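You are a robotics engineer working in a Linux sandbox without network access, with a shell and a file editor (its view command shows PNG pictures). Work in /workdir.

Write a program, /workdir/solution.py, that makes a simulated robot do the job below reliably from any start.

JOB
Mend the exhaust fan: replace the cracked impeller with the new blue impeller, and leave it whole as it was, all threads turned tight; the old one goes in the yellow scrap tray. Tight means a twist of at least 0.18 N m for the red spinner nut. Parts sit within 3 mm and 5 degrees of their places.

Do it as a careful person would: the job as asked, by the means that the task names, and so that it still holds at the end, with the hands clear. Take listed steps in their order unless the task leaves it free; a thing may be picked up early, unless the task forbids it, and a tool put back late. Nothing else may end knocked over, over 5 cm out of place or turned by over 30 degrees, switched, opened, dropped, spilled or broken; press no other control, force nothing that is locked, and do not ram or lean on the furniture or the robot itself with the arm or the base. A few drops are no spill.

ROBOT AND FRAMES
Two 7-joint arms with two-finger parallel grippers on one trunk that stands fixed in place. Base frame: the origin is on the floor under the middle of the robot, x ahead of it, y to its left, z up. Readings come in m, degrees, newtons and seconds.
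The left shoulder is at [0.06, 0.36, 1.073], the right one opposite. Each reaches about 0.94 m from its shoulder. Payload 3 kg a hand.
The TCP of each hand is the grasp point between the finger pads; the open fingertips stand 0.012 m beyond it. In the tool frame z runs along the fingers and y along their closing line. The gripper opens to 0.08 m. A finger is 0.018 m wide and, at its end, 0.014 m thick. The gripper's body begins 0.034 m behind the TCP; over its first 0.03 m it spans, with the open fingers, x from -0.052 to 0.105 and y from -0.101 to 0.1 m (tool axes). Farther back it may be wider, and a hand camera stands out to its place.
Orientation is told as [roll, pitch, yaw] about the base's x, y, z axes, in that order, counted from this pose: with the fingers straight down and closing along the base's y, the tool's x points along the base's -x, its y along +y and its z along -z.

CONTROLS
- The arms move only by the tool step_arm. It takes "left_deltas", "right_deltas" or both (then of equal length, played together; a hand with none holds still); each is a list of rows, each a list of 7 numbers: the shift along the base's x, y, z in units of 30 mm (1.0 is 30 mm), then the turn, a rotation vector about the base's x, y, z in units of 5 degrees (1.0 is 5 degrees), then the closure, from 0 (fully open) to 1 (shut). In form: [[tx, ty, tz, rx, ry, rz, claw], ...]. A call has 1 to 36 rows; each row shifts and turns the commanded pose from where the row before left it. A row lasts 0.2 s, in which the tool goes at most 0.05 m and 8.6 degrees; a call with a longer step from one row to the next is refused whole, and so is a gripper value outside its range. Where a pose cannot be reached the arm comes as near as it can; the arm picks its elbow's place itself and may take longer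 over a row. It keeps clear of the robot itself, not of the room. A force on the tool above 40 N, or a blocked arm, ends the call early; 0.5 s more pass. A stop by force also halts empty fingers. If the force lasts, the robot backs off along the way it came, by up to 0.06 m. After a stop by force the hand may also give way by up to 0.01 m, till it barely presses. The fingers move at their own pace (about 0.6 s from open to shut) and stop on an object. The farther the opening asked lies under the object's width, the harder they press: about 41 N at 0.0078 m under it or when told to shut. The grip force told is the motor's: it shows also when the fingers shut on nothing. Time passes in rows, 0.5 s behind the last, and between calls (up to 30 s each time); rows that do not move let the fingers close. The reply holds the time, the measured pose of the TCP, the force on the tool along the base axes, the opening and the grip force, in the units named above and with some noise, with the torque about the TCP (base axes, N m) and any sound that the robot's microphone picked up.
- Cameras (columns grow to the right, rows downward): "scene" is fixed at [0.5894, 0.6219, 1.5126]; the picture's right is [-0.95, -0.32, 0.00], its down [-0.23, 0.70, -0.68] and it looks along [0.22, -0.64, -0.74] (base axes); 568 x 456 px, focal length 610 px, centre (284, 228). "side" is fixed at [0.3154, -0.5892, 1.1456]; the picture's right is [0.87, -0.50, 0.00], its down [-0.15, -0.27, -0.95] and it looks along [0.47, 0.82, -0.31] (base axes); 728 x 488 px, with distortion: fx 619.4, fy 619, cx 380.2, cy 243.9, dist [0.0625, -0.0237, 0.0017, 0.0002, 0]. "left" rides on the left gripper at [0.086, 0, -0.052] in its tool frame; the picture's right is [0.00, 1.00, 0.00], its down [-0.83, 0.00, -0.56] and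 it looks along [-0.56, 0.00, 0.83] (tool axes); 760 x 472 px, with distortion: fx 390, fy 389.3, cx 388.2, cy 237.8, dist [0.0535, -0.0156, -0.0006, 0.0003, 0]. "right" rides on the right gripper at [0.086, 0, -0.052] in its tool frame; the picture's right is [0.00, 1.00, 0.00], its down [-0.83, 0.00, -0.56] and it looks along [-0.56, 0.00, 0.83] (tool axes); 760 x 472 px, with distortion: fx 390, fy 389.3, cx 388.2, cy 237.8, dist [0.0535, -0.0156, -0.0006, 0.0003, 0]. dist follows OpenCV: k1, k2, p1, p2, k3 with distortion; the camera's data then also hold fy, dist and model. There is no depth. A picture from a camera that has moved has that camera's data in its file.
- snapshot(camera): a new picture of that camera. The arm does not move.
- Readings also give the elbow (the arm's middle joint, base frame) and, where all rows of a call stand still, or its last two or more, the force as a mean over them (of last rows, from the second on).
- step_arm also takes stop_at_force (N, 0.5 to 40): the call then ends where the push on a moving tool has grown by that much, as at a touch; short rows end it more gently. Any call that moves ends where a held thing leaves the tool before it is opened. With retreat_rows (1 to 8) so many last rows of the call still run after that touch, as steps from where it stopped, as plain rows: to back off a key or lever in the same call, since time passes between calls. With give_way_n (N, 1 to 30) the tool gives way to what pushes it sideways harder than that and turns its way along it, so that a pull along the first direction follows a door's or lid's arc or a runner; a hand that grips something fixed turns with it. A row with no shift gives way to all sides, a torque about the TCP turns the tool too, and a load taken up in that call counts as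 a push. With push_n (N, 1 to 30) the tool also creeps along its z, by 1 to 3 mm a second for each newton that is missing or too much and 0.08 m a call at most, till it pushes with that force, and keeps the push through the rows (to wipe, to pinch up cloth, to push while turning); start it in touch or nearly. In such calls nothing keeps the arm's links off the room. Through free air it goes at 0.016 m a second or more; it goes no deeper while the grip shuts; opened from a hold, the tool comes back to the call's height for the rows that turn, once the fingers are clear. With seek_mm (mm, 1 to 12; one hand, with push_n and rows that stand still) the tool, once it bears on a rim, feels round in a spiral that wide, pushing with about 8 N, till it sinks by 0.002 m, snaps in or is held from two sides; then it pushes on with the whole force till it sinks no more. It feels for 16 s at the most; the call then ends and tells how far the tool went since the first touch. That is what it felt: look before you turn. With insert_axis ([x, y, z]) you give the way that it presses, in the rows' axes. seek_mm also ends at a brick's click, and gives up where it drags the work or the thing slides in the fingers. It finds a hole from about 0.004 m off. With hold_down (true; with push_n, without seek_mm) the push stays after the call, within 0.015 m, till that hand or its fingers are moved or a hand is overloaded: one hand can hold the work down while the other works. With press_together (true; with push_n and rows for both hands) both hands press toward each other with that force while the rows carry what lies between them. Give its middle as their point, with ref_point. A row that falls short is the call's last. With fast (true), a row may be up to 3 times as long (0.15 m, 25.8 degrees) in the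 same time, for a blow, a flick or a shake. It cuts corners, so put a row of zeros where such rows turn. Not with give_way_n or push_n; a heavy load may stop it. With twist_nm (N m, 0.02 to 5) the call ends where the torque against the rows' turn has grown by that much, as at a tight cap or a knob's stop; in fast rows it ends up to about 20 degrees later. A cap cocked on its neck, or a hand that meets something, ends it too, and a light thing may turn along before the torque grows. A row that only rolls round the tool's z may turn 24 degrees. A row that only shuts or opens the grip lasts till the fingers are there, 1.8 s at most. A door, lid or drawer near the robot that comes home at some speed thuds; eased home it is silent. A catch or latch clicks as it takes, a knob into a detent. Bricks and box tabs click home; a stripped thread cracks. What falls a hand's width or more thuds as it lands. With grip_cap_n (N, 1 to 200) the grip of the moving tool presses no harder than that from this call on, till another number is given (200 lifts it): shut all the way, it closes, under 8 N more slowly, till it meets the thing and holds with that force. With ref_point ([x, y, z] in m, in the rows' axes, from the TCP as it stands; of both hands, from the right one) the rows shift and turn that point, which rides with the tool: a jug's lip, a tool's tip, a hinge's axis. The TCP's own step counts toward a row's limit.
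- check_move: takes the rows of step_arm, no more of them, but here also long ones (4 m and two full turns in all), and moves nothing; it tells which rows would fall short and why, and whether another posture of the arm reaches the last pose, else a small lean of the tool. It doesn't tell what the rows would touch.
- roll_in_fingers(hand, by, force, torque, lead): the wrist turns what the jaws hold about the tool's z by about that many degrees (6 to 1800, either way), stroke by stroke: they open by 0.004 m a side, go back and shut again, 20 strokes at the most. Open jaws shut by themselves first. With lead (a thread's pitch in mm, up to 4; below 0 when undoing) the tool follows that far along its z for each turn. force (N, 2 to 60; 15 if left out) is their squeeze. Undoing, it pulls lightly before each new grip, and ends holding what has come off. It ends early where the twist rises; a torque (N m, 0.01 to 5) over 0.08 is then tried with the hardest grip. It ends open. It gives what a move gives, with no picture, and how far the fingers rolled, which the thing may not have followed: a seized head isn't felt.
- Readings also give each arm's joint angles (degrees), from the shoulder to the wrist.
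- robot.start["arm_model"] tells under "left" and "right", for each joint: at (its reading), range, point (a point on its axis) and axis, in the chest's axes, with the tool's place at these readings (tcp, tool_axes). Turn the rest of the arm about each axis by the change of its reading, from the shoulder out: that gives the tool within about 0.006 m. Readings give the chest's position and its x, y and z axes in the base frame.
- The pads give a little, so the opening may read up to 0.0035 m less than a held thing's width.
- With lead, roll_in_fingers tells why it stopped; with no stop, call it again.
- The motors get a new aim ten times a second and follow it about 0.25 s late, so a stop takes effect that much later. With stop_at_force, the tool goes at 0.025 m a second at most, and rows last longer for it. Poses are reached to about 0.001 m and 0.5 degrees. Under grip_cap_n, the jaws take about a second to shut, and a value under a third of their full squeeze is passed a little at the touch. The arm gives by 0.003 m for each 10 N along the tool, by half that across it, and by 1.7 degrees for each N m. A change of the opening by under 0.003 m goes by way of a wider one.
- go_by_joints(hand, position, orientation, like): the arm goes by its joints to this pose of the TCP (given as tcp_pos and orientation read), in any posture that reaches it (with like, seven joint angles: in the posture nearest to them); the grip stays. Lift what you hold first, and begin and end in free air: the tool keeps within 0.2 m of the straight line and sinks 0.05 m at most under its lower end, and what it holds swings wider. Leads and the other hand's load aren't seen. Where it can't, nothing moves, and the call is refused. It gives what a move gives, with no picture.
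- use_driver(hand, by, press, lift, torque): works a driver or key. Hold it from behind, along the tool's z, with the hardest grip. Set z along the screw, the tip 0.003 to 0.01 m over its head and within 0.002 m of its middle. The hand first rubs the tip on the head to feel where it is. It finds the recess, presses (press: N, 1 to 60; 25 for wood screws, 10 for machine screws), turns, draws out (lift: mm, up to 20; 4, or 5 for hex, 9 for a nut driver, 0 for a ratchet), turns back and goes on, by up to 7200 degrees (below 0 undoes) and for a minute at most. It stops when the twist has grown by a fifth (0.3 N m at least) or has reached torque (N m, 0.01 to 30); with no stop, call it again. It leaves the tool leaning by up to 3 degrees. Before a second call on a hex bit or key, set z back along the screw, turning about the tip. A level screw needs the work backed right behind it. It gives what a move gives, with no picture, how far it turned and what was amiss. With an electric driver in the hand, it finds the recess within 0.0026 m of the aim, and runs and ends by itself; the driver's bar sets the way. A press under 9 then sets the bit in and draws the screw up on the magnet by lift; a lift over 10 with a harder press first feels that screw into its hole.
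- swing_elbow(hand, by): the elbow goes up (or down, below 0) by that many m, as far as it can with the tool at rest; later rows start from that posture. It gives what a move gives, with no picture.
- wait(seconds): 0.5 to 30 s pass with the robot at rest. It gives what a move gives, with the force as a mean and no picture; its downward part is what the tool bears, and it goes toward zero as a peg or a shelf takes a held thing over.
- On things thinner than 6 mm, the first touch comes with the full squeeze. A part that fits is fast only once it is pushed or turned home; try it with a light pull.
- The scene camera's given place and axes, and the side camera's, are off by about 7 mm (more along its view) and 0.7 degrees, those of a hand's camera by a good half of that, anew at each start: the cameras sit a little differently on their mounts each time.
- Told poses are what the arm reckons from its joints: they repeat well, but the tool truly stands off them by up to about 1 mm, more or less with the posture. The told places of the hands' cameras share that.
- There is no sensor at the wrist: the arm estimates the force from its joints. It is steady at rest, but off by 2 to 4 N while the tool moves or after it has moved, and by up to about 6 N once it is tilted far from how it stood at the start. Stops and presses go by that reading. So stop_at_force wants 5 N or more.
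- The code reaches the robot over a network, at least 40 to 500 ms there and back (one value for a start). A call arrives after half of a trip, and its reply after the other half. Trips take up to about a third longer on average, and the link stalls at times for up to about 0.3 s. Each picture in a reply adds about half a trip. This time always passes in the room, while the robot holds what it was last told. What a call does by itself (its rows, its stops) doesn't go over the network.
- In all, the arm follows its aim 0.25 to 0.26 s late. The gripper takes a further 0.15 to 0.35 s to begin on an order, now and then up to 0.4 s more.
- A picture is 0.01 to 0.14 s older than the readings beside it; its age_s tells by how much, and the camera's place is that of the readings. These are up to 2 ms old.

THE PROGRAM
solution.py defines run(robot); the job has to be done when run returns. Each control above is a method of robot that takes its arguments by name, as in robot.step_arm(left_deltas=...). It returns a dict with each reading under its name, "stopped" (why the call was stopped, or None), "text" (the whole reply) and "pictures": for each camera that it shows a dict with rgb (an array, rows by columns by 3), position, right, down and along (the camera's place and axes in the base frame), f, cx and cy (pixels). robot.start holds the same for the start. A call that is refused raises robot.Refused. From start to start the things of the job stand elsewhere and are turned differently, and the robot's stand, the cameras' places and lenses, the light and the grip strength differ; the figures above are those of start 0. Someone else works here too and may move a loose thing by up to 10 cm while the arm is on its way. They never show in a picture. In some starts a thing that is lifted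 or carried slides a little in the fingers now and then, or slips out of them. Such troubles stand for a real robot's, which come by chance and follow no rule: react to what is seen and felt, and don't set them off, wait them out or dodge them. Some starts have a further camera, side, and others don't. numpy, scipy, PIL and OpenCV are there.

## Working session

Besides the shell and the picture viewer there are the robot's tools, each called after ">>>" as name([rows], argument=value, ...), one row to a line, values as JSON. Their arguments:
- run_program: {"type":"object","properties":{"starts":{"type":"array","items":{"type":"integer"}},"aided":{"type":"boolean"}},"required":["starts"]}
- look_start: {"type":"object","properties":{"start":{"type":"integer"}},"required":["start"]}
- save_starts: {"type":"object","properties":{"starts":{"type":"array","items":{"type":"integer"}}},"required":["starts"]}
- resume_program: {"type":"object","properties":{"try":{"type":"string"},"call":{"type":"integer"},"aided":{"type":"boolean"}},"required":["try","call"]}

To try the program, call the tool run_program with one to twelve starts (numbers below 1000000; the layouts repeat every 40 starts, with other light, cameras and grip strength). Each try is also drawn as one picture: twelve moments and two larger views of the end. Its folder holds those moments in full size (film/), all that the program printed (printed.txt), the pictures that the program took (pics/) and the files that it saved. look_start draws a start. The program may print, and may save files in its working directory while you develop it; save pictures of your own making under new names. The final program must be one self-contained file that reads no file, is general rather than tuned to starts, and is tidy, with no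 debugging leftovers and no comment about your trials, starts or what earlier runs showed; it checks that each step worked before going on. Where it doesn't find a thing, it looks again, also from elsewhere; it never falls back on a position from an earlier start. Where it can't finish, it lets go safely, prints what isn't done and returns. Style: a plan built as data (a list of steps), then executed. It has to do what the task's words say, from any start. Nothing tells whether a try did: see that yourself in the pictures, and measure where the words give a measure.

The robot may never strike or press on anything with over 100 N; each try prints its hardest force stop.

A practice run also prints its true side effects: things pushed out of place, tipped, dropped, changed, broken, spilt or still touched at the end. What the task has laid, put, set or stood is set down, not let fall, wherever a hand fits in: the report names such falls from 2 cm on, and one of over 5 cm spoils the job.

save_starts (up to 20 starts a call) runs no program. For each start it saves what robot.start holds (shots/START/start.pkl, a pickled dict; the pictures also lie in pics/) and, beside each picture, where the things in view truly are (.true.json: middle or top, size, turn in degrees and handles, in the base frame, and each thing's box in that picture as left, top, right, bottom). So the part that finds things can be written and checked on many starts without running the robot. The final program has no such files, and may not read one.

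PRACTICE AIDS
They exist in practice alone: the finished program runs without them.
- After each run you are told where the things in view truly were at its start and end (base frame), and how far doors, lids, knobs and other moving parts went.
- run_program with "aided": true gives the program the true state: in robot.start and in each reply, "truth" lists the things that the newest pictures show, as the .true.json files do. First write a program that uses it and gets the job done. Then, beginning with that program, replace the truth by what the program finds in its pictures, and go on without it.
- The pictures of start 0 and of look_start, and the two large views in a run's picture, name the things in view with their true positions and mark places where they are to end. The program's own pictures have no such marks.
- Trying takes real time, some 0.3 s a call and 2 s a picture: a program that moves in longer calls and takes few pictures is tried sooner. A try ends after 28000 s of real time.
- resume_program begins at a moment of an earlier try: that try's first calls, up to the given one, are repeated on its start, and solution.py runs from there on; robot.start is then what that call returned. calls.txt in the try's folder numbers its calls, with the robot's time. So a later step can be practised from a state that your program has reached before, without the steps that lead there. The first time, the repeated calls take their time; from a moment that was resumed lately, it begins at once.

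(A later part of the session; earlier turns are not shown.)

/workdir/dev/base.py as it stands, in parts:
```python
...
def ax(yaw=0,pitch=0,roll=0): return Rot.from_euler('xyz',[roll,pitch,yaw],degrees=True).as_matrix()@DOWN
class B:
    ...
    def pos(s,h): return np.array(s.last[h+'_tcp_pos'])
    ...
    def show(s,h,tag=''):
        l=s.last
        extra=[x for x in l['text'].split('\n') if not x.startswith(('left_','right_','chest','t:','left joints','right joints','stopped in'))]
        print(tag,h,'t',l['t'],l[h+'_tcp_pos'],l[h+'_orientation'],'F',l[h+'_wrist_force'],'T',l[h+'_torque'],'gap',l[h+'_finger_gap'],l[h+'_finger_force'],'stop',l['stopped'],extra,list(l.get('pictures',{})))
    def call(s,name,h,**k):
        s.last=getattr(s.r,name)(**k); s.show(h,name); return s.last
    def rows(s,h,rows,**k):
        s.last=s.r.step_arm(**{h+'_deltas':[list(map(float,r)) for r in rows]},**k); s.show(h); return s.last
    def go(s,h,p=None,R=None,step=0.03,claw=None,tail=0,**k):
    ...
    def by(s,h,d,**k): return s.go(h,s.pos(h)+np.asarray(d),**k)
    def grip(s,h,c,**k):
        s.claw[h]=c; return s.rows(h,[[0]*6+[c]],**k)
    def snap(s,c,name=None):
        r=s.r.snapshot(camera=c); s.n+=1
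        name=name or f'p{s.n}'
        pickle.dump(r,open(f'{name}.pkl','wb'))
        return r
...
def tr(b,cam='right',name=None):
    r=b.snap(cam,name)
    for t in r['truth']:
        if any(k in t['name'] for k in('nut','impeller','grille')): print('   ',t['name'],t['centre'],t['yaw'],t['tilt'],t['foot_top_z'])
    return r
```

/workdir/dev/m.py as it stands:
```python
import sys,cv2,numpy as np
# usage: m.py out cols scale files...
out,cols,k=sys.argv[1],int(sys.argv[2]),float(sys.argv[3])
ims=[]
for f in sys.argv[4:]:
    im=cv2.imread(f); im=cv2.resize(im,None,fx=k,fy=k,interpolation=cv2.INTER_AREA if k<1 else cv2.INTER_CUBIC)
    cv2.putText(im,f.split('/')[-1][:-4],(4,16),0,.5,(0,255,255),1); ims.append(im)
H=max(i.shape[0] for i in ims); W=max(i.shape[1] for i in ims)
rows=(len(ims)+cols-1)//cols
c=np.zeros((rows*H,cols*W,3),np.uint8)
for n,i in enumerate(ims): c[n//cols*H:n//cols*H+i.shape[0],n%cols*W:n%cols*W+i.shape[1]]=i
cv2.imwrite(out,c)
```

```bash
cd /workdir; cat > dev/e2.py <<'E'
def run(robot):
    b=B(robot); b.claw['left']=1; b.claw['right']=0.5
    f=np.array([0.685,0.01,0])
    b.go('right',f+[0.0,0.0,0.8255],ax(90)); b.go('right',f+[0.0,0.0,0.8255],ax(0))
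    for i in range(8):
        b.call('roll_in_fingers','right',hand='right',by=-180,lead=-1.0,force=20); tr(b)
        if b.last['right_finger_force']>5: break
    print(b.last['text'])
E
cat dev/base.py dev/e2.py > solution.py; cat runs/005_start3/calls.txt | tail -1; grep roll_in runs/005_start3/printed.txt | head -1; python3 - <<'E'
import pickle
print(open('/workdir/runs/005_start3/printed.txt').read()[:600])
E
```

```text
52 265.1 s snapshot
roll_in_fingers right t 88.2 [0.6853, 0.01, 0.8198] [0.2, 0.4, 179.7] F [0.7, 0.6, -0.7] T [-0.15, 0.07, -0.1] gap 0.0403 0.1 stop None ['fingers rolled: -360.0', 'strokes: 3'] []
 right t 59.9 [0.6853, 0.0095, 0.8192] [0.3, -0.1, 60.4] F [0.4, 1.2, 1.2] T [-0.18, -0.02, -0.07] gap 0.0358 0.1 stop None [] []
 right t 62.4 [0.6852, 0.0102, 0.8191] [-0.2, -0.1, -0.5] F [0.9, 1.3, -0.5] T [-0.17, 0.1, -0.03] gap 0.0358 0.0 stop None [] []
roll_in_fingers right t 88.2 [0.6853, 0.01, 0.8198] [0.2, 0.4, 179.7] F [0.7, 0.6, -0.7] T [-0.15, 0.07, -0.1] gap 0.0403 0.1 stop None ['fingers rolled: -360.0', 'strokes: 3'] []
    new blue impeller [0.739, 0.179, 0.756] -9.0 0 [0.74, 0.772]
    red spinner nut [0.685, 0.01, 0.817] -30.0 0 [0.807, 0.826]
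    white grille [0.684, 0.261,
```

View /workdir/runs/005_start3/film.png

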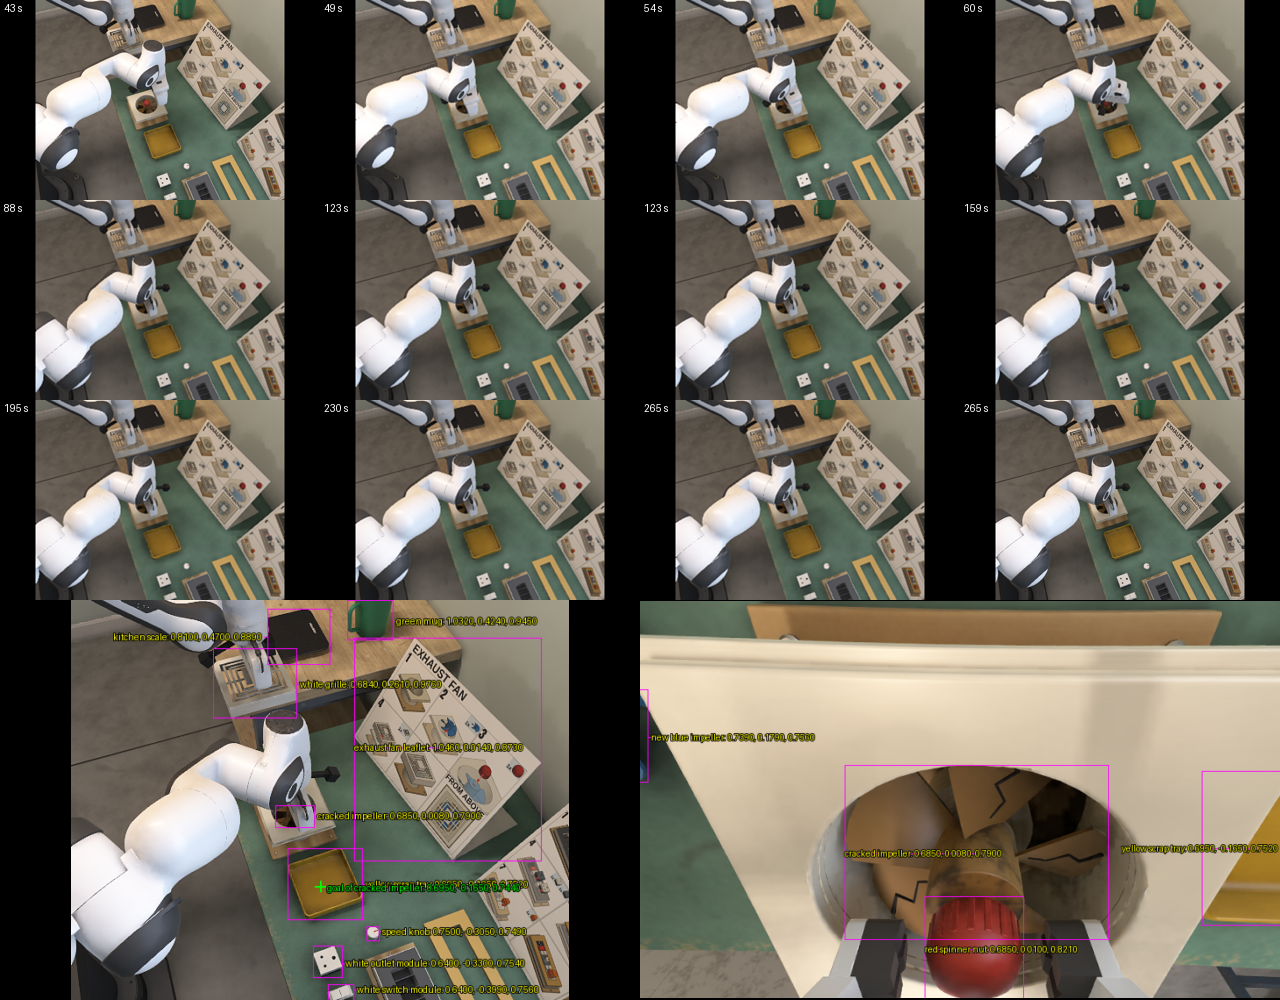

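>>> resume_program(try="runs/005_start3", call=52, aided=true)

```text
start 3: the program ran to its end; ended at 283 s after 4 calls; force stops 0; side effects: xf spinner is still touched; xf grille is still touched; picture: runs/006_start3/film.png
truly, at the start (base frame, m): new blue impeller middle [0.739, 0.179, 0.756], turned -9.0 degrees; red spinner nut middle [0.685, 0.01, 0.815], turned -90.0 degrees; white grille middle [0.685, 0.01, 0.822], turned -90.0 degrees; cracked impeller middle [0.685, 0.008, 0.79], turned -90.0 degrees; scrap top [0.695, -0.165, 0.744], turned -90.0 degrees; kitchen scale tare button middle [0.724, 0.415, 0.899], slid to -0.0 (shut 0.0, open 0.002); white outlet module middle [0.64, -0.33, 0.754], turned -90.0 degrees; yellow scrap tray middle [0.695, -0.165, 0.752], turned -90.0 degrees; kitchen scale middle [0.81, 0.47, 0.889], turned -90.0 degrees; white switch module middle [0.64, -0.399, 0.756], turned -90.0 degrees; speed knob middle [0.75, -0.305, 0.749], turned -90.0 degrees; black fuse module middle [0.64, -0.456, 0.758], turned -90.0 degrees
truly, at the end (base frame, m): new blue impeller middle [0.739, 0.179, 0.756], turned -9.0 degrees; red spinner nut middle [0.685, 0.009, 0.827], turned 146.0 degrees; white grille middle [0.684, 0.261, 0.976], turned -90.0 degrees; cracked impeller middle [0.685, 0.008, 0.79], turned -86.0 degrees; scrap top [0.695, -0.165, 0.744], turned -90.0 degrees; kitchen scale tare button middle [0.724, 0.415, 0.899], slid to -0.0 (shut 0.0, open 0.002); yellow scrap tray middle [0.695, -0.165, 0.752], turned -90.0 degrees; kitchen scale middle [0.81, 0.47, 0.889], turned -90.0 degrees; speed knob middle [0.75, -0.305, 0.749], turned -90.0 degrees; white outlet module middle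 [0.64, -0.33, 0.754], turned -90.0 degrees; exhaust fan leaflet middle [1.046, 0.014, 0.873], turned -80.0 degrees; green mug middle [1.032, 0.424, 0.945], turned -160.0 degrees; white switch module middle [0.64, -0.399, 0.756], turned -90.0 degrees
truly, parts that move: kitchen scale tare button slides from 0 (shut) to 2 (open) mm: -0 at the start, -0 to -0 on the way, -0 at the end
 right t 268.6 [0.685, 0.0096, 0.8245] [-0.1, -0.1, 89.8] F [-1.4, 0.4, -0.6] T [0.01, -0.11, 0.01] gap 0.0406 0.1 stop None [] []
 right t 271.9 [0.6855, 0.0096, 0.8262] [0.3, 0.0, -0.2] F [0.3, 0.6, 0.4] T [-0.07, 0.11, -0.05] gap 0.0406 0.0 stop None [] []
roll_in_fingers right t 281.5 [0.6851, 0.0094, 0.8315] [0.1, -0.3, -179.5] F [-0.4, 1.3, -0.9] T [-0.17, 0.01, -0.12] gap 0.0253 16.9 stop it has come off its thread and is still held ['fingers rolled: -180.0', 'strokes: 2', 'stopped: it has come off its thread and is still held'] []
    new blue impeller [0.739, 0.179, 0.756] -9.0 0 [0.74, 0.772]
    red spinner nut [0.685, 0.009, 0.827] 146.0 0 [0.817, 0.836]
    white grille [0.684, 0.261, 0.976] -90.0 0 [0.954, 0.999]
    cracked impeller [0.685, 0.008, 0.79] -86.0 0 [0.774, 0.806]
t: 281.5
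left_tcp_pos: [0.6842, 0.2603, 0.9994]
left_orientation: [0.0, -0.1, -0.1]
left_wrist_force: [-2.1, 0.8, -0.9]
left_torque: [-0.11, -0.26, 0.15]
left_finger_gap: 0.0413
left_finger_force: 41.3
left_joint angles: [5.8, 18.3, 3.6, 104.9, -1.4, 56.8, 9.9]
left_elbow: [0.2358, 0.3371, 1.3469]
right_tcp_pos: [0.6851, 0.0094, 0.8315]
right_orientation: [0.1, -0.3, -179.5]
right_wrist_force: [-0.4, 1.3, -0.9]
right_torque: [-0.17, 0.01, -0.12]
right_finger_gap: 0.0253
right_finger_force: 16.9
right_joint angles: [7.4, 53.7, 31.1, 80.1, -30.5, 54.9, -134.6]
right_elbow: [0.3491, -0.2791, 1.2031]
chest position: [0.0, -0.0, 1.0729]
chest axes: [[1.0, 0.0, 0.0], [0.0, 1.0, 0.0], [0.0, 0.0, 1.0]]
fingers rolled: -180.0
strokes: 2
stopped: it has come off its thread and is still held
```

```bash
cd /workdir; cat > dev/e2.py <<'E'
def run(robot):
    b=B(robot); b.claw['left']=1; b.claw['right']=1
    f=np.array([0.685,0.01,0])
    b.by('right',[0,0,0.03],step=0.01)
    b.go('right',None,ax(90)); b.go('right',None,ax(0)); tr(b)
    b.go('right',f+[0.0,-0.175,0.86],ax(0))
    b.go('right',f+[0.0,-0.175,0.77],ax(0)); tr(b)
    b.go('right',f+[0.0,-0.175,0.75],ax(0),step=0.005,stop_at_force=6); tr(b)
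    b.grip('right',0.4); b.by('right',[0,0,0.10]); tr(b)
    b.go('right',f+[0.03,0.0,0.86],ax(0),claw=0); tr(b)
    b.go('right',f+[0.0,0.0,0.83],ax(0),claw=0.4); tr(b)
    b.go('right',f+[0.0,0.0,0.803],ax(0),step=0.005,stop_at_force=6); tr(b)
    b.grip('right',1); tr(b)
    for i in range(4): b.by('right',[0,0,0.002],step=0.001)
    b.by('right',[0,0,0.06],step=0.005); tr(b); b.snap('side')
    b.go('right',f+[0.10,-0.175,0.87],ax(0)); tr(b)
E
cat dev/base.py dev/e2.py > solution.py; cat runs/006_start3/calls.txt | tail -1
```

```text
56 282.0 s snapshot
```

>>> resume_program(try="runs/006_start3", call=56, aided=true)

```text
start 3: the program ran to its end; ended at 326 s after 29 calls; force stops 0; side effects: xf cracked is still touched; xf grille is still touched; picture: runs/007_start3/film.png
truly, at the start (base frame, m): new blue impeller middle [0.739, 0.179, 0.756], turned -9.0 degrees; red spinner nut middle [0.685, 0.01, 0.815], turned -90.0 degrees; white grille middle [0.685, 0.01, 0.822], turned -90.0 degrees; cracked impeller middle [0.685, 0.008, 0.79], turned -90.0 degrees; scrap top [0.695, -0.165, 0.744], turned -90.0 degrees; kitchen scale tare button middle [0.724, 0.415, 0.899], slid to -0.0 (shut 0.0, open 0.002); white outlet module middle [0.64, -0.33, 0.754], turned -90.0 degrees; yellow scrap tray middle [0.695, -0.165, 0.752], turned -90.0 degrees; kitchen scale middle [0.81, 0.47, 0.889], turned -90.0 degrees; white switch module middle [0.64, -0.399, 0.756], turned -90.0 degrees; speed knob middle [0.75, -0.305, 0.749], turned -90.0 degrees; black fuse module middle [0.64, -0.456, 0.758], turned -90.0 degrees
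truly, at the end (base frame, m): new blue impeller middle [0.739, 0.179, 0.756], turned -9.0 degrees; red spinner nut middle [0.685, -0.165, 0.753], turned -41.0 degrees; white grille middle [0.684, 0.261, 0.976], turned -90.0 degrees; cracked impeller middle [0.785, -0.168, 0.856], turned -86.0 degrees; scrap top [0.695, -0.165, 0.744], turned -90.0 degrees; yellow scrap tray middle [0.695, -0.165, 0.752], turned -90.0 degrees; kitchen scale tare button middle [0.724, 0.415, 0.899], slid to -0.0 (shut 0.0, open 0.002); speed knob middle [0.75, -0.305, 0.749], turned -90.0 degrees; white outlet module middle [0.64, -0.33, 0.754], turned -90.0 degrees; kitchen scale middle [0.81, 0.47, 0.889], turned -90.0 degrees; white switch module middle [0.64, -0.399, 0.756], turned -90.0 degrees; exhaust fan leaflet middle [1.046, 0.014, 0.873], turned -80.0 degrees; cover frame middle [0.905, -0.44, 0.745], turned -90.0 degrees; black fuse module middle [0.64, -0.456, 0.758], turned -90.0 degrees; white switch module middle [0.64, -0.513, 0.756], turned -90.0 degrees; green mug middle [1.032, 0.424, 0.945], turned -160.0 degrees
truly, parts that move: kitchen scale tare button slides from 0 (shut) to 2 (open) mm: -0 at the start, -0 to -0 on the way, -0 at the end
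 [0.685, 0.008, 0.79] -86.0 0 [0.774, 0.806]
 right t 306.5 [0.6847, 0.0109, 0.8297] [0.0, 0.0, -0.1] F [1.6, -0.4, 0.0] T [-0.06, 0.13, -0.09] gap 0.0477 0.0 stop None [] []
    new blue impeller [0.739, 0.179, 0.756] -9.0 0 [0.74, 0.772]
    red spinner nut [0.685, -0.165, 0.753] -41.0 0 [0.744, 0.763]
    white grille [0.684, 0.261, 0.976] -90.0 0 [0.954, 0.999]
    cracked impeller [0.685, 0.008, 0.79] -86.0 0 [0.774, 0.806]
 right t 309.3 [0.6856, 0.0099, 0.8029] [0.0, 0.0, -0.1] F [0.9, 0.3, 0.3] T [-0.03, 0.1, -0.01] gap 0.0477 0.0 stop None [] []
    new blue impeller [0.739, 0.179, 0.756] -9.0 0 [0.74, 0.772]
    red spinner nut [0.685, -0.165, 0.753] -41.0 0 [0.744, 0.763]
    white grille [0.684, 0.261, 0.976] -90.0 0 [0.954, 0.999]
    cracked impeller [0.685, 0.008, 0.79] -86.0 1 [0.773, 0.807]
 right t 311.6 [0.6856, 0.0099, 0.8033] [0.0, 0.0, -0.1] F [0.9, 0.7, 1.1] T [-0.2, 0.04, -0.03] gap 0.031 44.5 stop None [] []
    new blue impeller [0.739, 0.179, 0.756] -9.0 0 [0.74, 0.772]
    red spinner nut [0.685, -0.165, 0.753] -41.0 0 [0.744, 0.763]
    white grille [0.684, 0.261, 0.976] -90.0 0 [0.954, 0.999]
    cracked impeller [0.685, 0.008, 0.79] -86.0 1 [0.774, 0.807]
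 right t 313.8 [0.6859, 0.0102, 0.8051] [0.0, 0.0, -0.1] F [0.7, -0.4, 1.0] T [-0.02, 0.14, -0.09] gap 0.031 44.0 stop None [] []
 right t 315.3 [0.6859, 0.0102, 0.8074] [0.0, 0.0, -0.1] F [-0.2, -0.1, 1.0] T [-0.08, 0.01, -0.14] gap 0.031 44.4 stop None [] []
 right t 316.9 [0.686, 0.0102, 0.8093] [0.0, 0.0, -0.1] F [-0.3, -0.4, -0.1] T [-0.02, -0.07, -0.18] gap 0.031 44.3 stop None [] []
 right t 318.5 [0.6859, 0.0099, 0.8113] [0.0, 0.0, -0.1] F [0.7, 0.3, -1.1] T [-0.06, 0.06, -0.23] gap 0.031 44.0 stop None [] []
 right t 321.8 [0.6858, 0.01, 0.8719] [0.0, 0.0, -0.1] F [0.9, 1.2, -1.6] T [-0.16, 0.11, -0.12] gap 0.031 44.5 stop None [] []
    new blue impeller [0.739, 0.179, 0.756] -9.0 0 [0.74, 0.772]
    red spinner nut [0.685, -0.165, 0.753] -41.0 0 [0.744, 0.763]
    white grille [0.684, 0.261, 0.976] -90.0 0 [0.954, 0.999]
    cracked impeller [0.685, 0.008, 0.858] -86.0 0 [0.842, 0.875]
 right t 325.4 [0.7848, -0.1649, 0.87] [0.1, 0.1, 0.0] F [1.3, 0.7, 0.4] T [-0.06, 0.25, -0.14] gap 0.031 44.0 stop None [] []
    new blue impeller [0.739, 0.179, 0.756] -9.0 0 [0.74, 0.772]
    red spinner nut [0.685, -0.165, 0.753] -41.0 0 [0.744, 0.763]
    white grille [0.684, 0.26, 0.976] -90.0 0 [0.954, 0.999]
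    cracked impeller [0.785, -0.168, 0.856] -86.0 1 [0.84, 0.873]
```

```bash
cd /workdir; grep -v '^    ' runs/007_start3/printed.txt | head -9 | cut -c1-260; cd runs/007_start3/pics; ls *.png | tr '\n' ' '; f=($(ls *_right.png | tail -11)); python3 ../../../dev/m.py ../../../z1.png 2 1 ${f[0]} ${f[3]} ${f[4]} ${f[5]} ${f[7]} ${f[8]} ${f[9]} ${f[10]}
```

```text
 right t 284.1 [0.685, 0.0097, 0.8615] [0.1, -0.3, -179.5] F [-0.9, 1.1, 1.0] T [-0.12, -0.09, -0.13] gap 0.025 42.2 stop None [] []
 right t 287.4 [0.6852, 0.0097, 0.8613] [0.1, -0.1, 90.4] F [0.9, 0.4, -0.1] T [-0.04, 0.09, -0.07] gap 0.025 42.1 stop None [] []
 right t 290.6 [0.6852, 0.0096, 0.8613] [-0.1, 0.2, -0.1] F [0.9, 0.6, -0.3] T [-0.13, 0.13, -0.03] gap 0.025 42.2 stop None [] []
 right t 293.4 [0.6845, -0.1645, 0.8606] [-0.1, 0.0, -0.3] F [0.4, 2.2, 0.5] T [-0.24, -0.03, -0.1] gap 0.025 42.5 stop None [] []
 right t 295.1 [0.6853, -0.1653, 0.7699] [0.2, -0.2, 0.1] F [0.9, -0.8, 0.7] T [0.02, 0.11, 0.02] gap 0.0246 40.7 stop None [] []
 right t 297.4 [0.6854, -0.1657, 0.7616] [0.0, -0.2, 0.1] F [0.6, 0.3, 2.5] T [-0.04, 0.12, -0.07] gap 0.0246 41.2 stop stopped in row 3 (right hand): the force on the tool changed by as much as was asked; the commanded pose now lies on the row's line, as far 
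 right t 299.5 [0.6854, -0.1657, 0.7615] [0.1, -0.2, 0.1] F [0.2, 0.0, 2.1] T [0.0, 0.12, -0.04] gap 0.0477 0.0 stop None [] []
 right t 301.2 [0.6844, -0.1654, 0.8613] [0.0, -0.2, 0.1] F [0.8, 1.4, -1.4] T [-0.11, 0.22, -0.04] gap 0.0477 0.0 stop None [] []
 right t 304.0 [0.7155, 0.0094, 0.8605] [-0.2, 0.0, -0.1] F [0.1, -0.9, 0.7] T [0.04, 0.0, -0.1] gap 0.0797 0.1 stop None [] []
077_right.png 081_right.png 084_right.png 087_right.png 090_right.png 092_right.png 094_right.png 096_right.png 098_right.png 105_right.png 106_side.png 108_right.png 
```

View /workdir/z1.png

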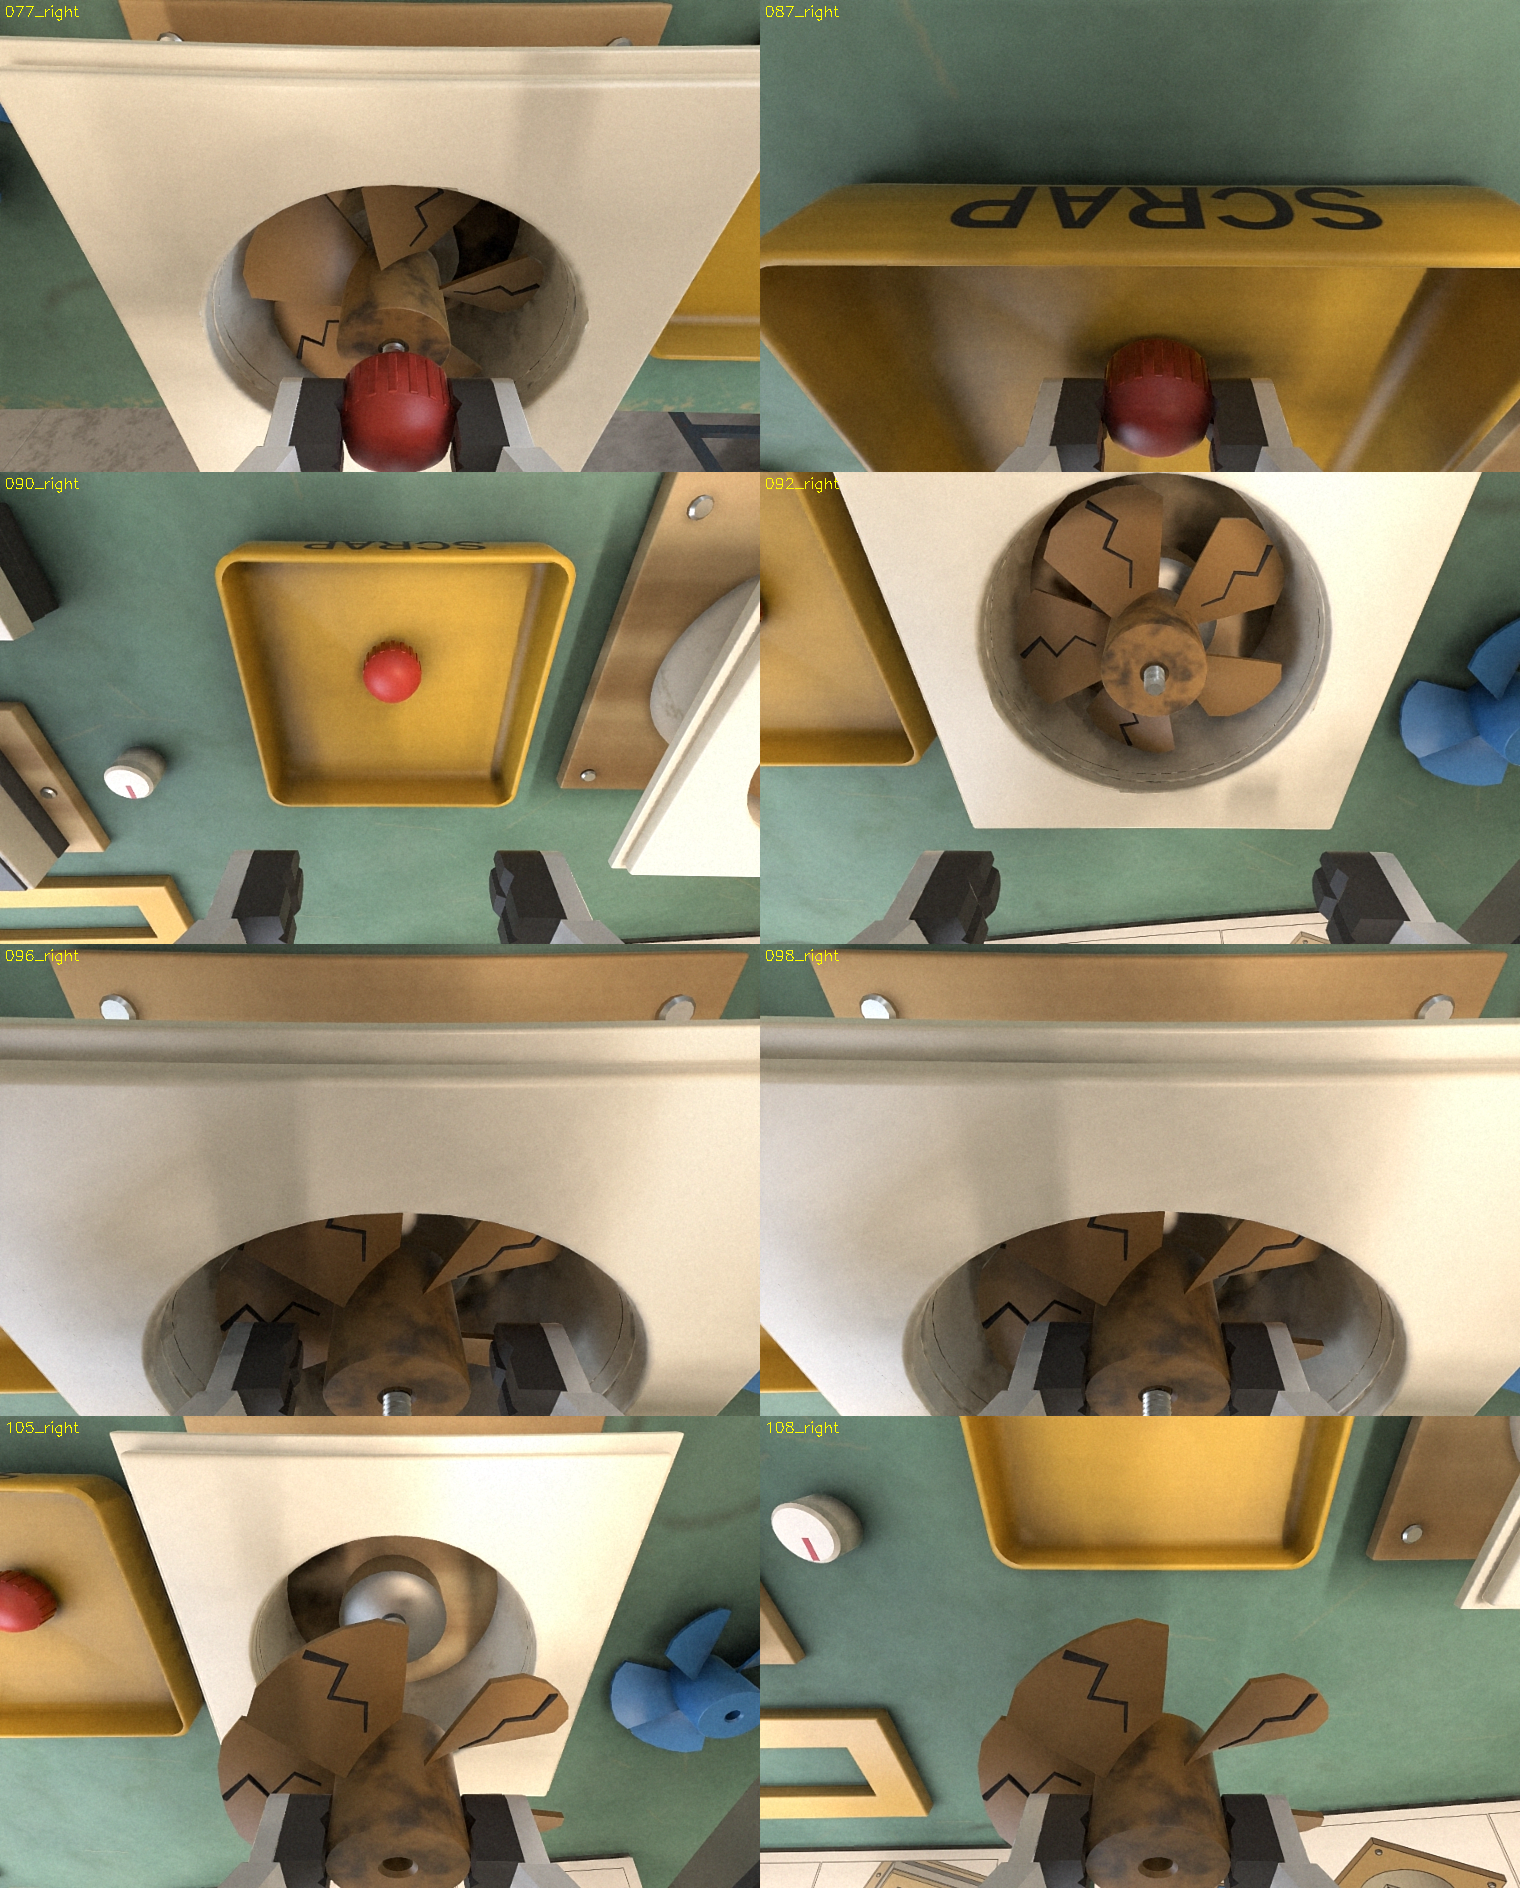

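```bash
cd /workdir; cat > dev/e2.py <<'E'
def run(robot):
    b=B(robot); b.claw['left']=1; b.claw['right']=1
    f=np.array([0.6858,0.0100,0])
    b.go('right',f+[0,0,0.86],ax(0))
    for dx,dy in [(0,0),(0.001,0),(0.002,0),(0,0.0015),(0,0.003)]:
        print('offset',dx,dy)
        b.go('right',f+[dx,dy,0.85],ax(0)); b.go('right',f+[dx,dy,0.85],ax(0))
        b.go('right',f+[dx,dy,0.800],ax(0),step=0.003,stop_at_force=8)
        r=b.snap('right'); print([ (t['centre'],t['tilt']) for t in r['truth'] if 'crack' in t['name']])
        if b.pos('right')[2]>0.83:
            b.rows('right',[[0]*6+[1]]*3,push_n=8,seek_mm=5)
            r=b.snap('right'); print([ (t['centre'],t['tilt']) for t in r['truth'] if 'crack' in t['name']])
        p=b.pos('right'); p[2]=0.85; b.go('right',p,step=0.005)
    b.go('right',f+[0.13,-0.175,0.86],ax(0)); b.go('right',f+[0.13,-0.175,0.78],ax(0))
    b.go('right',f+[0.13,-0.175,0.76],ax(0),step=0.004,stop_at_force=6); b.grip('right',0.4); b.by('right',[0,0,0.1])
    b.go('right',f+[0.02,0,0.87],ax(0)); tr(b)
    b.go('right',f+[0.0,0,0.83],ax(0)); tr(b)
E
cat dev/base.py dev/e2.py > solution.py; sed -i "s/'stop',l\['stopped'\],extra,list(l.get('pictures',{}))/'stop',(l['stopped'] or '')[:60],extra/" dev/base.py; cat dev/base.py dev/e2.py > solution.py;  cat runs/007_start3/calls.txt | tail -1
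```

```text
85 325.9 s snapshot
```

>>> resume_program(try="runs/007_start3", call=85, aided=true)

```text
start 3: the program ran to its end; ended at 417 s after 43 calls; force stops 0; side effects: xf grille is still touched; picture: runs/008_start3/film.png
truly, at the start (base frame, m): new blue impeller middle [0.739, 0.179, 0.756], turned -9.0 degrees; red spinner nut middle [0.685, 0.01, 0.815], turned -90.0 degrees; white grille middle [0.685, 0.01, 0.822], turned -90.0 degrees; cracked impeller middle [0.685, 0.008, 0.79], turned -90.0 degrees; scrap top [0.695, -0.165, 0.744], turned -90.0 degrees; kitchen scale tare button middle [0.724, 0.415, 0.899], slid to -0.0 (shut 0.0, open 0.002); white outlet module middle [0.64, -0.33, 0.754], turned -90.0 degrees; yellow scrap tray middle [0.695, -0.165, 0.752], turned -90.0 degrees; kitchen scale middle [0.81, 0.47, 0.889], turned -90.0 degrees; white switch module middle [0.64, -0.399, 0.756], turned -90.0 degrees; speed knob middle [0.75, -0.305, 0.749], turned -90.0 degrees; black fuse module middle [0.64, -0.456, 0.758], turned -90.0 degrees
truly, at the end (base frame, m): new blue impeller middle [0.739, 0.179, 0.756], turned -9.0 degrees; red spinner nut middle [0.684, -0.165, 0.753], turned -37.0 degrees; white grille middle [0.684, 0.261, 0.976], turned -90.0 degrees; cracked impeller middle [0.816, -0.167, 0.756], turned -81.0 degrees; scrap top [0.695, -0.165, 0.744], turned -90.0 degrees; kitchen scale tare button middle [0.724, 0.415, 0.899], slid to -0.0 (shut 0.0, open 0.002); yellow scrap tray middle [0.695, -0.165, 0.752], turned -90.0 degrees; kitchen scale middle [0.81, 0.47, 0.889], turned -90.0 degrees; speed knob middle [0.75, -0.305, 0.749], turned -90.0 degrees; white outlet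 module middle [0.64, -0.33, 0.754], turned -90.0 degrees; exhaust fan leaflet middle [1.046, 0.014, 0.873], turned -80.0 degrees; green mug middle [1.032, 0.424, 0.945], turned -160.0 degrees; white switch module middle [0.64, -0.399, 0.756], turned -90.0 degrees
truly, parts that move: kitchen scale tare button slides from 0 (shut) to 2 (open) mm: -0 at the start, -0 to -0 on the way, -0 at the end
he force on the tool change []
[([0.685, 0.008, 0.79], 2)]
 right t 386.3 [0.6864, 0.0116, 0.85] [0.1, -0.2, 0.4] F [0.3, -0.5, -1.1] T [0.11, 0.12, -0.16] gap 0.031 44.4 stop  []
offset 0 0.003
 right t 387.4 [0.6854, 0.0126, 0.8493] [0.0, -0.1, -0.1] F [-1.0, -0.4, -0.7] T [-0.03, -0.07, -0.11] gap 0.031 43.9 stop  []
 right t 388.5 [0.6857, 0.0135, 0.8502] [0.0, -0.1, -0.1] F [-0.7, -0.1, -2.4] T [-0.05, -0.14, -0.1] gap 0.031 43.8 stop  []
 right t 390.2 [0.6861, 0.0134, 0.8474] [0.0, -0.1, -0.1] F [0.6, -0.4, 1.4] T [-0.05, 0.12, 0.02] gap 0.031 44.4 stop stopped in row 4 (right hand): the force on the tool changed []
[([0.686, 0.011, 0.831], 1)]
 right t 398.8 [0.6859, 0.0097, 0.8065] [0.2, -0.9, -0.1] F [0.8, 0.5, 1.7] T [-0.1, 0.16, 0.05] gap 0.031 44.0 stop stopped in row 3 (right hand): it sank and bears again, or i ['the right tool went since the first touch: [-0.0007, -0.0039, -0.0409]']
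[([0.686, 0.008, 0.79], 1)]
 right t 402.2 [0.6857, 0.01, 0.8496] [0.2, -0.9, -0.1] F [-0.2, 1.3, -1.3] T [-0.28, 0.03, -0.1] gap 0.031 44.0 stop  []
 right t 404.7 [0.8159, -0.165, 0.8605] [0.0, 0.0, 0.0] F [-0.2, 0.2, 0.2] T [-0.16, 0.13, -0.05] gap 0.031 44.1 stop  []
 right t 406.4 [0.8165, -0.1654, 0.7796] [-0.1, -0.1, 0.0] F [-0.9, 0.6, 0.3] T [-0.13, -0.05, -0.14] gap 0.031 43.6 stop  []
 right t 408.3 [0.817, -0.165, 0.7726] [-0.1, -0.4, 0.0] F [1.0, -0.1, 0.5] T [-0.03, 0.13, -0.06] gap 0.031 43.9 stop stopped in row 4 (right hand): the force on the tool changed []
 right t 409.8 [0.8162, -0.1645, 0.7724] [0.1, 0.1, 0.0] F [0.8, -0.2, -0.7] T [-0.09, 0.15, -0.08] gap 0.048 0.0 stop  []
 right t 411.6 [0.8165, -0.1657, 0.8716] [0.1, 0.1, 0.0] F [-0.1, 0.1, -0.6] T [-0.15, -0.02, -0.07] gap 0.048 0.0 stop  []
 right t 413.9 [0.7064, 0.0097, 0.8709] [0.0, 0.0, -0.1] F [0.2, 1.6, 0.5] T [-0.2, 0.09, -0.09] gap 0.048 0.1 stop  []
    new blue impeller [0.739, 0.179, 0.756] -9.0 0 [0.74, 0.772]
    red spinner nut [0.684, -0.165, 0.753] -37.0 0 [0.744, 0.763]
    white grille [0.684, 0.261, 0.976] -90.0 0 [0.954, 0.999]
    cracked impeller [0.816, -0.167, 0.756] -81.0 0 [0.74, 0.772]
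 right t 415.9 [0.6851, 0.011, 0.8307] [0.2, -0.1, 0.0] F [0.1, -0.3, 1.3] T [-0.02, 0.06, -0.05] gap 0.048 0.0 stop  []
    new blue impeller [0.739, 0.179, 0.756] -9.0 0 [0.74, 0.772]
    red spinner nut [0.684, -0.165, 0.753] -37.0 0 [0.744, 0.763]
    white grille [0.684, 0.261, 0.976] -90.0 0 [0.954, 0.999]
    cracked impeller [0.816, -0.167, 0.756] -81.0 0 [0.74, 0.772]
```

```bash
cd /workdir; head -26 runs/008_start3/printed.txt | cut -c1-230 | grep -v '0.8[45][0-9]*\] .*stop  \[\]'; cd runs/008_start3/pics; f=($(ls *_right.png | tail -2)); python3 ../../../dev/m.py ../../../z1.png 2 1 ${f[0]} ${f[1]}
```

```text
 right t 329.2 [0.6867, 0.009, 0.8606] [0.0, 0.0, 0.3] F [1.8, -0.6, -1.4] T [0.05, 0.28, -0.01] gap 0.031 43.9 stop  []
offset 0 0
 right t 333.3 [0.6862, 0.0104, 0.8456] [0.1, 0.1, -0.2] F [-0.1, 0.8, -1.4] T [-0.2, 0.13, -0.05] gap 0.031 43.5 stop stopped in row 5 (right hand): the force on the tool changed []
[([0.686, 0.008, 0.829], 0)]
 right t 342.8 [0.6853, 0.0097, 0.8065] [0.2, -0.3, 0.2] F [2.1, 1.5, 0.3] T [-0.03, 0.17, -0.04] gap 0.031 43.9 stop stopped in row 3 (right hand): it sank and bears again, or i ['the right tool went since the first touch: [-0.00
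[([0.685, 0.007, 0.79], 0)]
offset 0.001 0
 right t 350.3 [0.6868, 0.0102, 0.8455] [-0.1, 0.3, -0.3] F [0.6, 1.0, 0.1] T [-0.13, 0.13, -0.1] gap 0.031 43.8 stop stopped in row 4 (right hand): the force on the tool changed []
[([0.686, 0.008, 0.829], 1)]
 right t 359.6 [0.6856, 0.0094, 0.8065] [0.5, -0.4, -0.2] F [1.5, 2.0, 0.8] T [-0.2, 0.12, 0.08] gap 0.031 43.8 stop stopped in row 3 (right hand): it sank and bears again, or i ['the right tool went since the first touch: [-0.000
[([0.685, 0.007, 0.79], 0)]
offset 0.002 0
 right t 367.0 [0.6876, 0.0101, 0.8462] [0.2, 0.3, 0.3] F [1.0, 1.7, 0.0] T [-0.23, 0.15, -0.03] gap 0.031 43.8 stop stopped in row 4 (right hand): the force on the tool changed []
[([0.687, 0.008, 0.83], 2)]
 right t 372.9 [0.6861, 0.0097, 0.8065] [0.2, -0.8, -0.1] F [1.0, 1.5, 0.6] T [-0.13, 0.22, 0.04] gap 0.031 44.3 stop stopped in row 3 (right hand): it sank and bears again, or i ['the right tool went since the first touch: [-0.00
[([0.685, 0.007, 0.79], 1)]
offset 0 0.0015
```

View /workdir/z1.png

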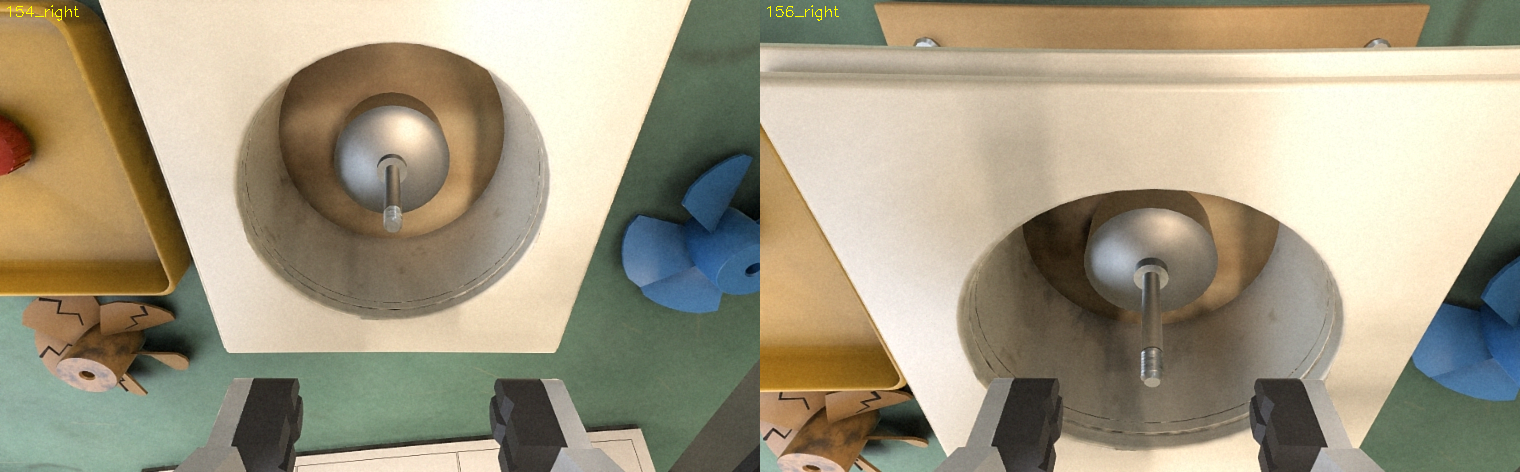

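```bash
cd /workdir; cat > dev/e2.py <<'E'
def tn(b,key='nut',cam='right'):
    r=b.snap(cam); print('     ',[(t['centre'],t['yaw'],t['tilt'],t['foot_top_z']) for t in r['truth'] if key in t['name']])
def run(robot):
    b=B(robot); b.claw['left']=1; b.claw['right']=1
    f=np.array([0.6855,0.0097,0])
    b.go('right',f+[0,0,0.86],ax(0))
    b.go('right',f+[0,0,0.84],ax(0),step=0.003,stop_at_force=6)
    b.rows('right',[[0]*6+[1]]*3,push_n=8,seek_mm=5)
    b.grip('right',0.45); b.by('right',[0,0,0.06])
    b.go('right',[0.6845,-0.165,0.86],ax(0)); b.go('right',[0.6845,-0.165,0.758],ax(0),step=0.02); b.grip('right',1); tn(b)
    b.by('right',[0,0,0.09]); b.go('right',f+[0.0015,0,0.84],ax(0)); tn(b)
    b.go('right',f+[0.0015,0,0.82],ax(0),step=0.003,stop_at_force=6); tn(b)
    b.rows('right',[[0]*6+[1]]*3,push_n=8,seek_mm=4); tn(b)
    for i in range(2):
        b.rows('right',[[0,0,0,0,0,-2,1]]*4,push_n=5); tn(b)
    b.grip('right',0.5); tn(b)
E
cat dev/base.py dev/e2.py > solution.py
```

```text
(no output)
```

>>> resume_program(try="runs/007_start3", call=85, aided=true)

```text
start 3: the program ran to its end; ended at 372 s after 22 calls; force stops 0; side effects: xf grille is still touched; picture: runs/009_start3/film.png
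truly, at the start (base frame, m): new blue impeller middle [0.739, 0.179, 0.756], turned -9.0 degrees; red spinner nut middle [0.685, 0.01, 0.815], turned -90.0 degrees; white grille middle [0.685, 0.01, 0.822], turned -90.0 degrees; cracked impeller middle [0.685, 0.008, 0.79], turned -90.0 degrees; scrap top [0.695, -0.165, 0.744], turned -90.0 degrees; kitchen scale tare button middle [0.724, 0.415, 0.899], slid to -0.0 (shut 0.0, open 0.002); white outlet module middle [0.64, -0.33, 0.754], turned -90.0 degrees; yellow scrap tray middle [0.695, -0.165, 0.752], turned -90.0 degrees; kitchen scale middle [0.81, 0.47, 0.889], turned -90.0 degrees; white switch module middle [0.64, -0.399, 0.756], turned -90.0 degrees; speed knob middle [0.75, -0.305, 0.749], turned -90.0 degrees; black fuse module middle [0.64, -0.456, 0.758], turned -90.0 degrees
truly, at the end (base frame, m): new blue impeller middle [0.739, 0.179, 0.756], turned -9.0 degrees; red spinner nut middle [0.685, 0.01, 0.821], turned -117.0 degrees; white grille middle [0.684, 0.261, 0.976], turned -90.0 degrees; cracked impeller middle [0.685, 0.007, 0.79], turned -81.0 degrees; scrap top [0.696, -0.165, 0.744], turned -90.0 degrees; kitchen scale tare button middle [0.724, 0.415, 0.899], slid to -0.0 (shut 0.0, open 0.002); yellow scrap tray middle [0.696, -0.165, 0.752], turned -90.0 degrees; kitchen scale middle [0.81, 0.47, 0.889], turned -90.0 degrees; speed knob middle [0.75, -0.305, 0.749], turned -90.0 degrees; white outlet module middle [0.64, -0.33, 0.754], turned -90.0 degrees; exhaust fan leaflet middle [1.046, 0.014, 0.873], turned -80.0 degrees; green mug middle [1.032, 0.424, 0.945], turned -160.0 degrees; white switch module middle [0.64, -0.399, 0.756], turned -90.0 degrees
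truly, parts that move: kitchen scale tare button slides from 0 (shut) to 2 (open) mm: -0 at the start, -0 to -0 on the way, -0 at the end
-0.7, -1.5] T [0.06, 0.25, -0.02] gap 0.031 44.3 stop  []
 right t 331.5 [0.6851, 0.0095, 0.8405] [0.0, 0.1, -0.2] F [0.8, 1.1, 0.1] T [-0.15, 0.0, -0.05] gap 0.031 43.5 stop  []
 right t 339.3 [0.6853, 0.0096, 0.8063] [0.4, -0.2, -0.1] F [0.5, 1.9, 0.8] T [-0.19, -0.08, 0.04] gap 0.031 43.9 stop stopped in row 3 (right hand): it sank and bears again, or i ['the right tool went since the first touch: [-0.0001, -0.0008, 0.0]']
 right t 340.8 [0.6852, 0.0096, 0.8062] [0.4, -0.2, -0.1] F [-1.0, 1.8, 0.6] T [-0.21, -0.17, 0.06] gap 0.0438 0.1 stop  []
 right t 342.4 [0.6848, 0.0091, 0.8659] [0.4, -0.2, -0.1] F [-0.1, 1.8, 0.6] T [-0.18, 0.07, -0.07] gap 0.0438 0.1 stop  []
 right t 344.6 [0.6854, -0.1643, 0.8613] [0.1, -0.2, 0.1] F [-0.7, 2.4, -0.7] T [-0.35, 0.09, -0.13] gap 0.0438 0.0 stop  []
 right t 346.7 [0.6838, -0.1655, 0.7578] [0.0, 0.0, 0.0] F [0.2, 0.4, -1.2] T [-0.09, 0.1, -0.03] gap 0.0438 0.1 stop  []
 right t 348.9 [0.6835, -0.1656, 0.7574] [0.0, 0.0, 0.0] F [0.1, 0.9, -1.7] T [-0.18, 0.06, -0.03] gap 0.025 43.7 stop  []
      [([0.684, -0.165, 0.754], -37.0, 0, [0.744, 0.763])]
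 right t 351.1 [0.6835, -0.1654, 0.8469] [-0.1, 0.1, 0.0] F [-0.3, 1.7, 0.1] T [-0.28, 0.04, -0.13] gap 0.025 44.1 stop  []
 right t 353.2 [0.6873, 0.0098, 0.8401] [-0.1, 0.0, 0.0] F [-0.2, 0.0, -0.1] T [-0.09, -0.04, -0.03] gap 0.025 43.3 stop  []
      [([0.688, 0.01, 0.836], -37.0, 0, [0.827, 0.846])]
 right t 356.2 [0.6879, 0.0102, 0.8282] [0.0, 0.0, 0.0] F [0.8, 0.7, 0.7] T [0.0, 0.13, 0.03] gap 0.025 44.3 stop stopped in row 7 (right hand): the force on the tool changed []
      [([0.689, 0.01, 0.825], -37.0, 0, [0.815, 0.834])]
 right t 363.3 [0.6849, 0.0098, 0.825] [0.0, -0.1, 0.0] F [0.3, -0.1, -0.4] T [-0.14, 0.1, 0.0] gap 0.025 44.3 stop stopped in row 3 (right hand): it sank and bears again, or i ['the right tool went since the first touch: [-0.003, -0.0004, -0.003]']
      [([0.685, 0.01, 0.821], -37.0, 0, [0.812, 0.831])]
 right t 365.8 [0.6849, 0.0099, 0.8248] [0.0, -0.1, -40.3] F [-2.0, -2.1, 5.5] T [-0.04, 0.21, -0.02] gap 0.025 44.2 stop  []
      [([0.685, 0.01, 0.821], -77.0, 0, [0.812, 0.831])]
 right t 368.2 [0.685, 0.0099, 0.8247] [0.1, -0.1, -80.2] F [-4.1, 0.1, 6.5] T [-0.31, -0.01, -0.01] gap 0.025 44.5 stop  []
      [([0.685, 0.01, 0.821], -117.0, 0, [0.812, 0.831])]
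 right t 370.8 [0.685, 0.0099, 0.8247] [0.0, -0.1, -80.2] F [-1.2, 2.6, 1.3] T [-0.3, -0.07, 0.04] gap 0.04 0.1 stop  []
      [([0.685, 0.01, 0.821], -117.0, 0, [0.812, 0.831])]
```

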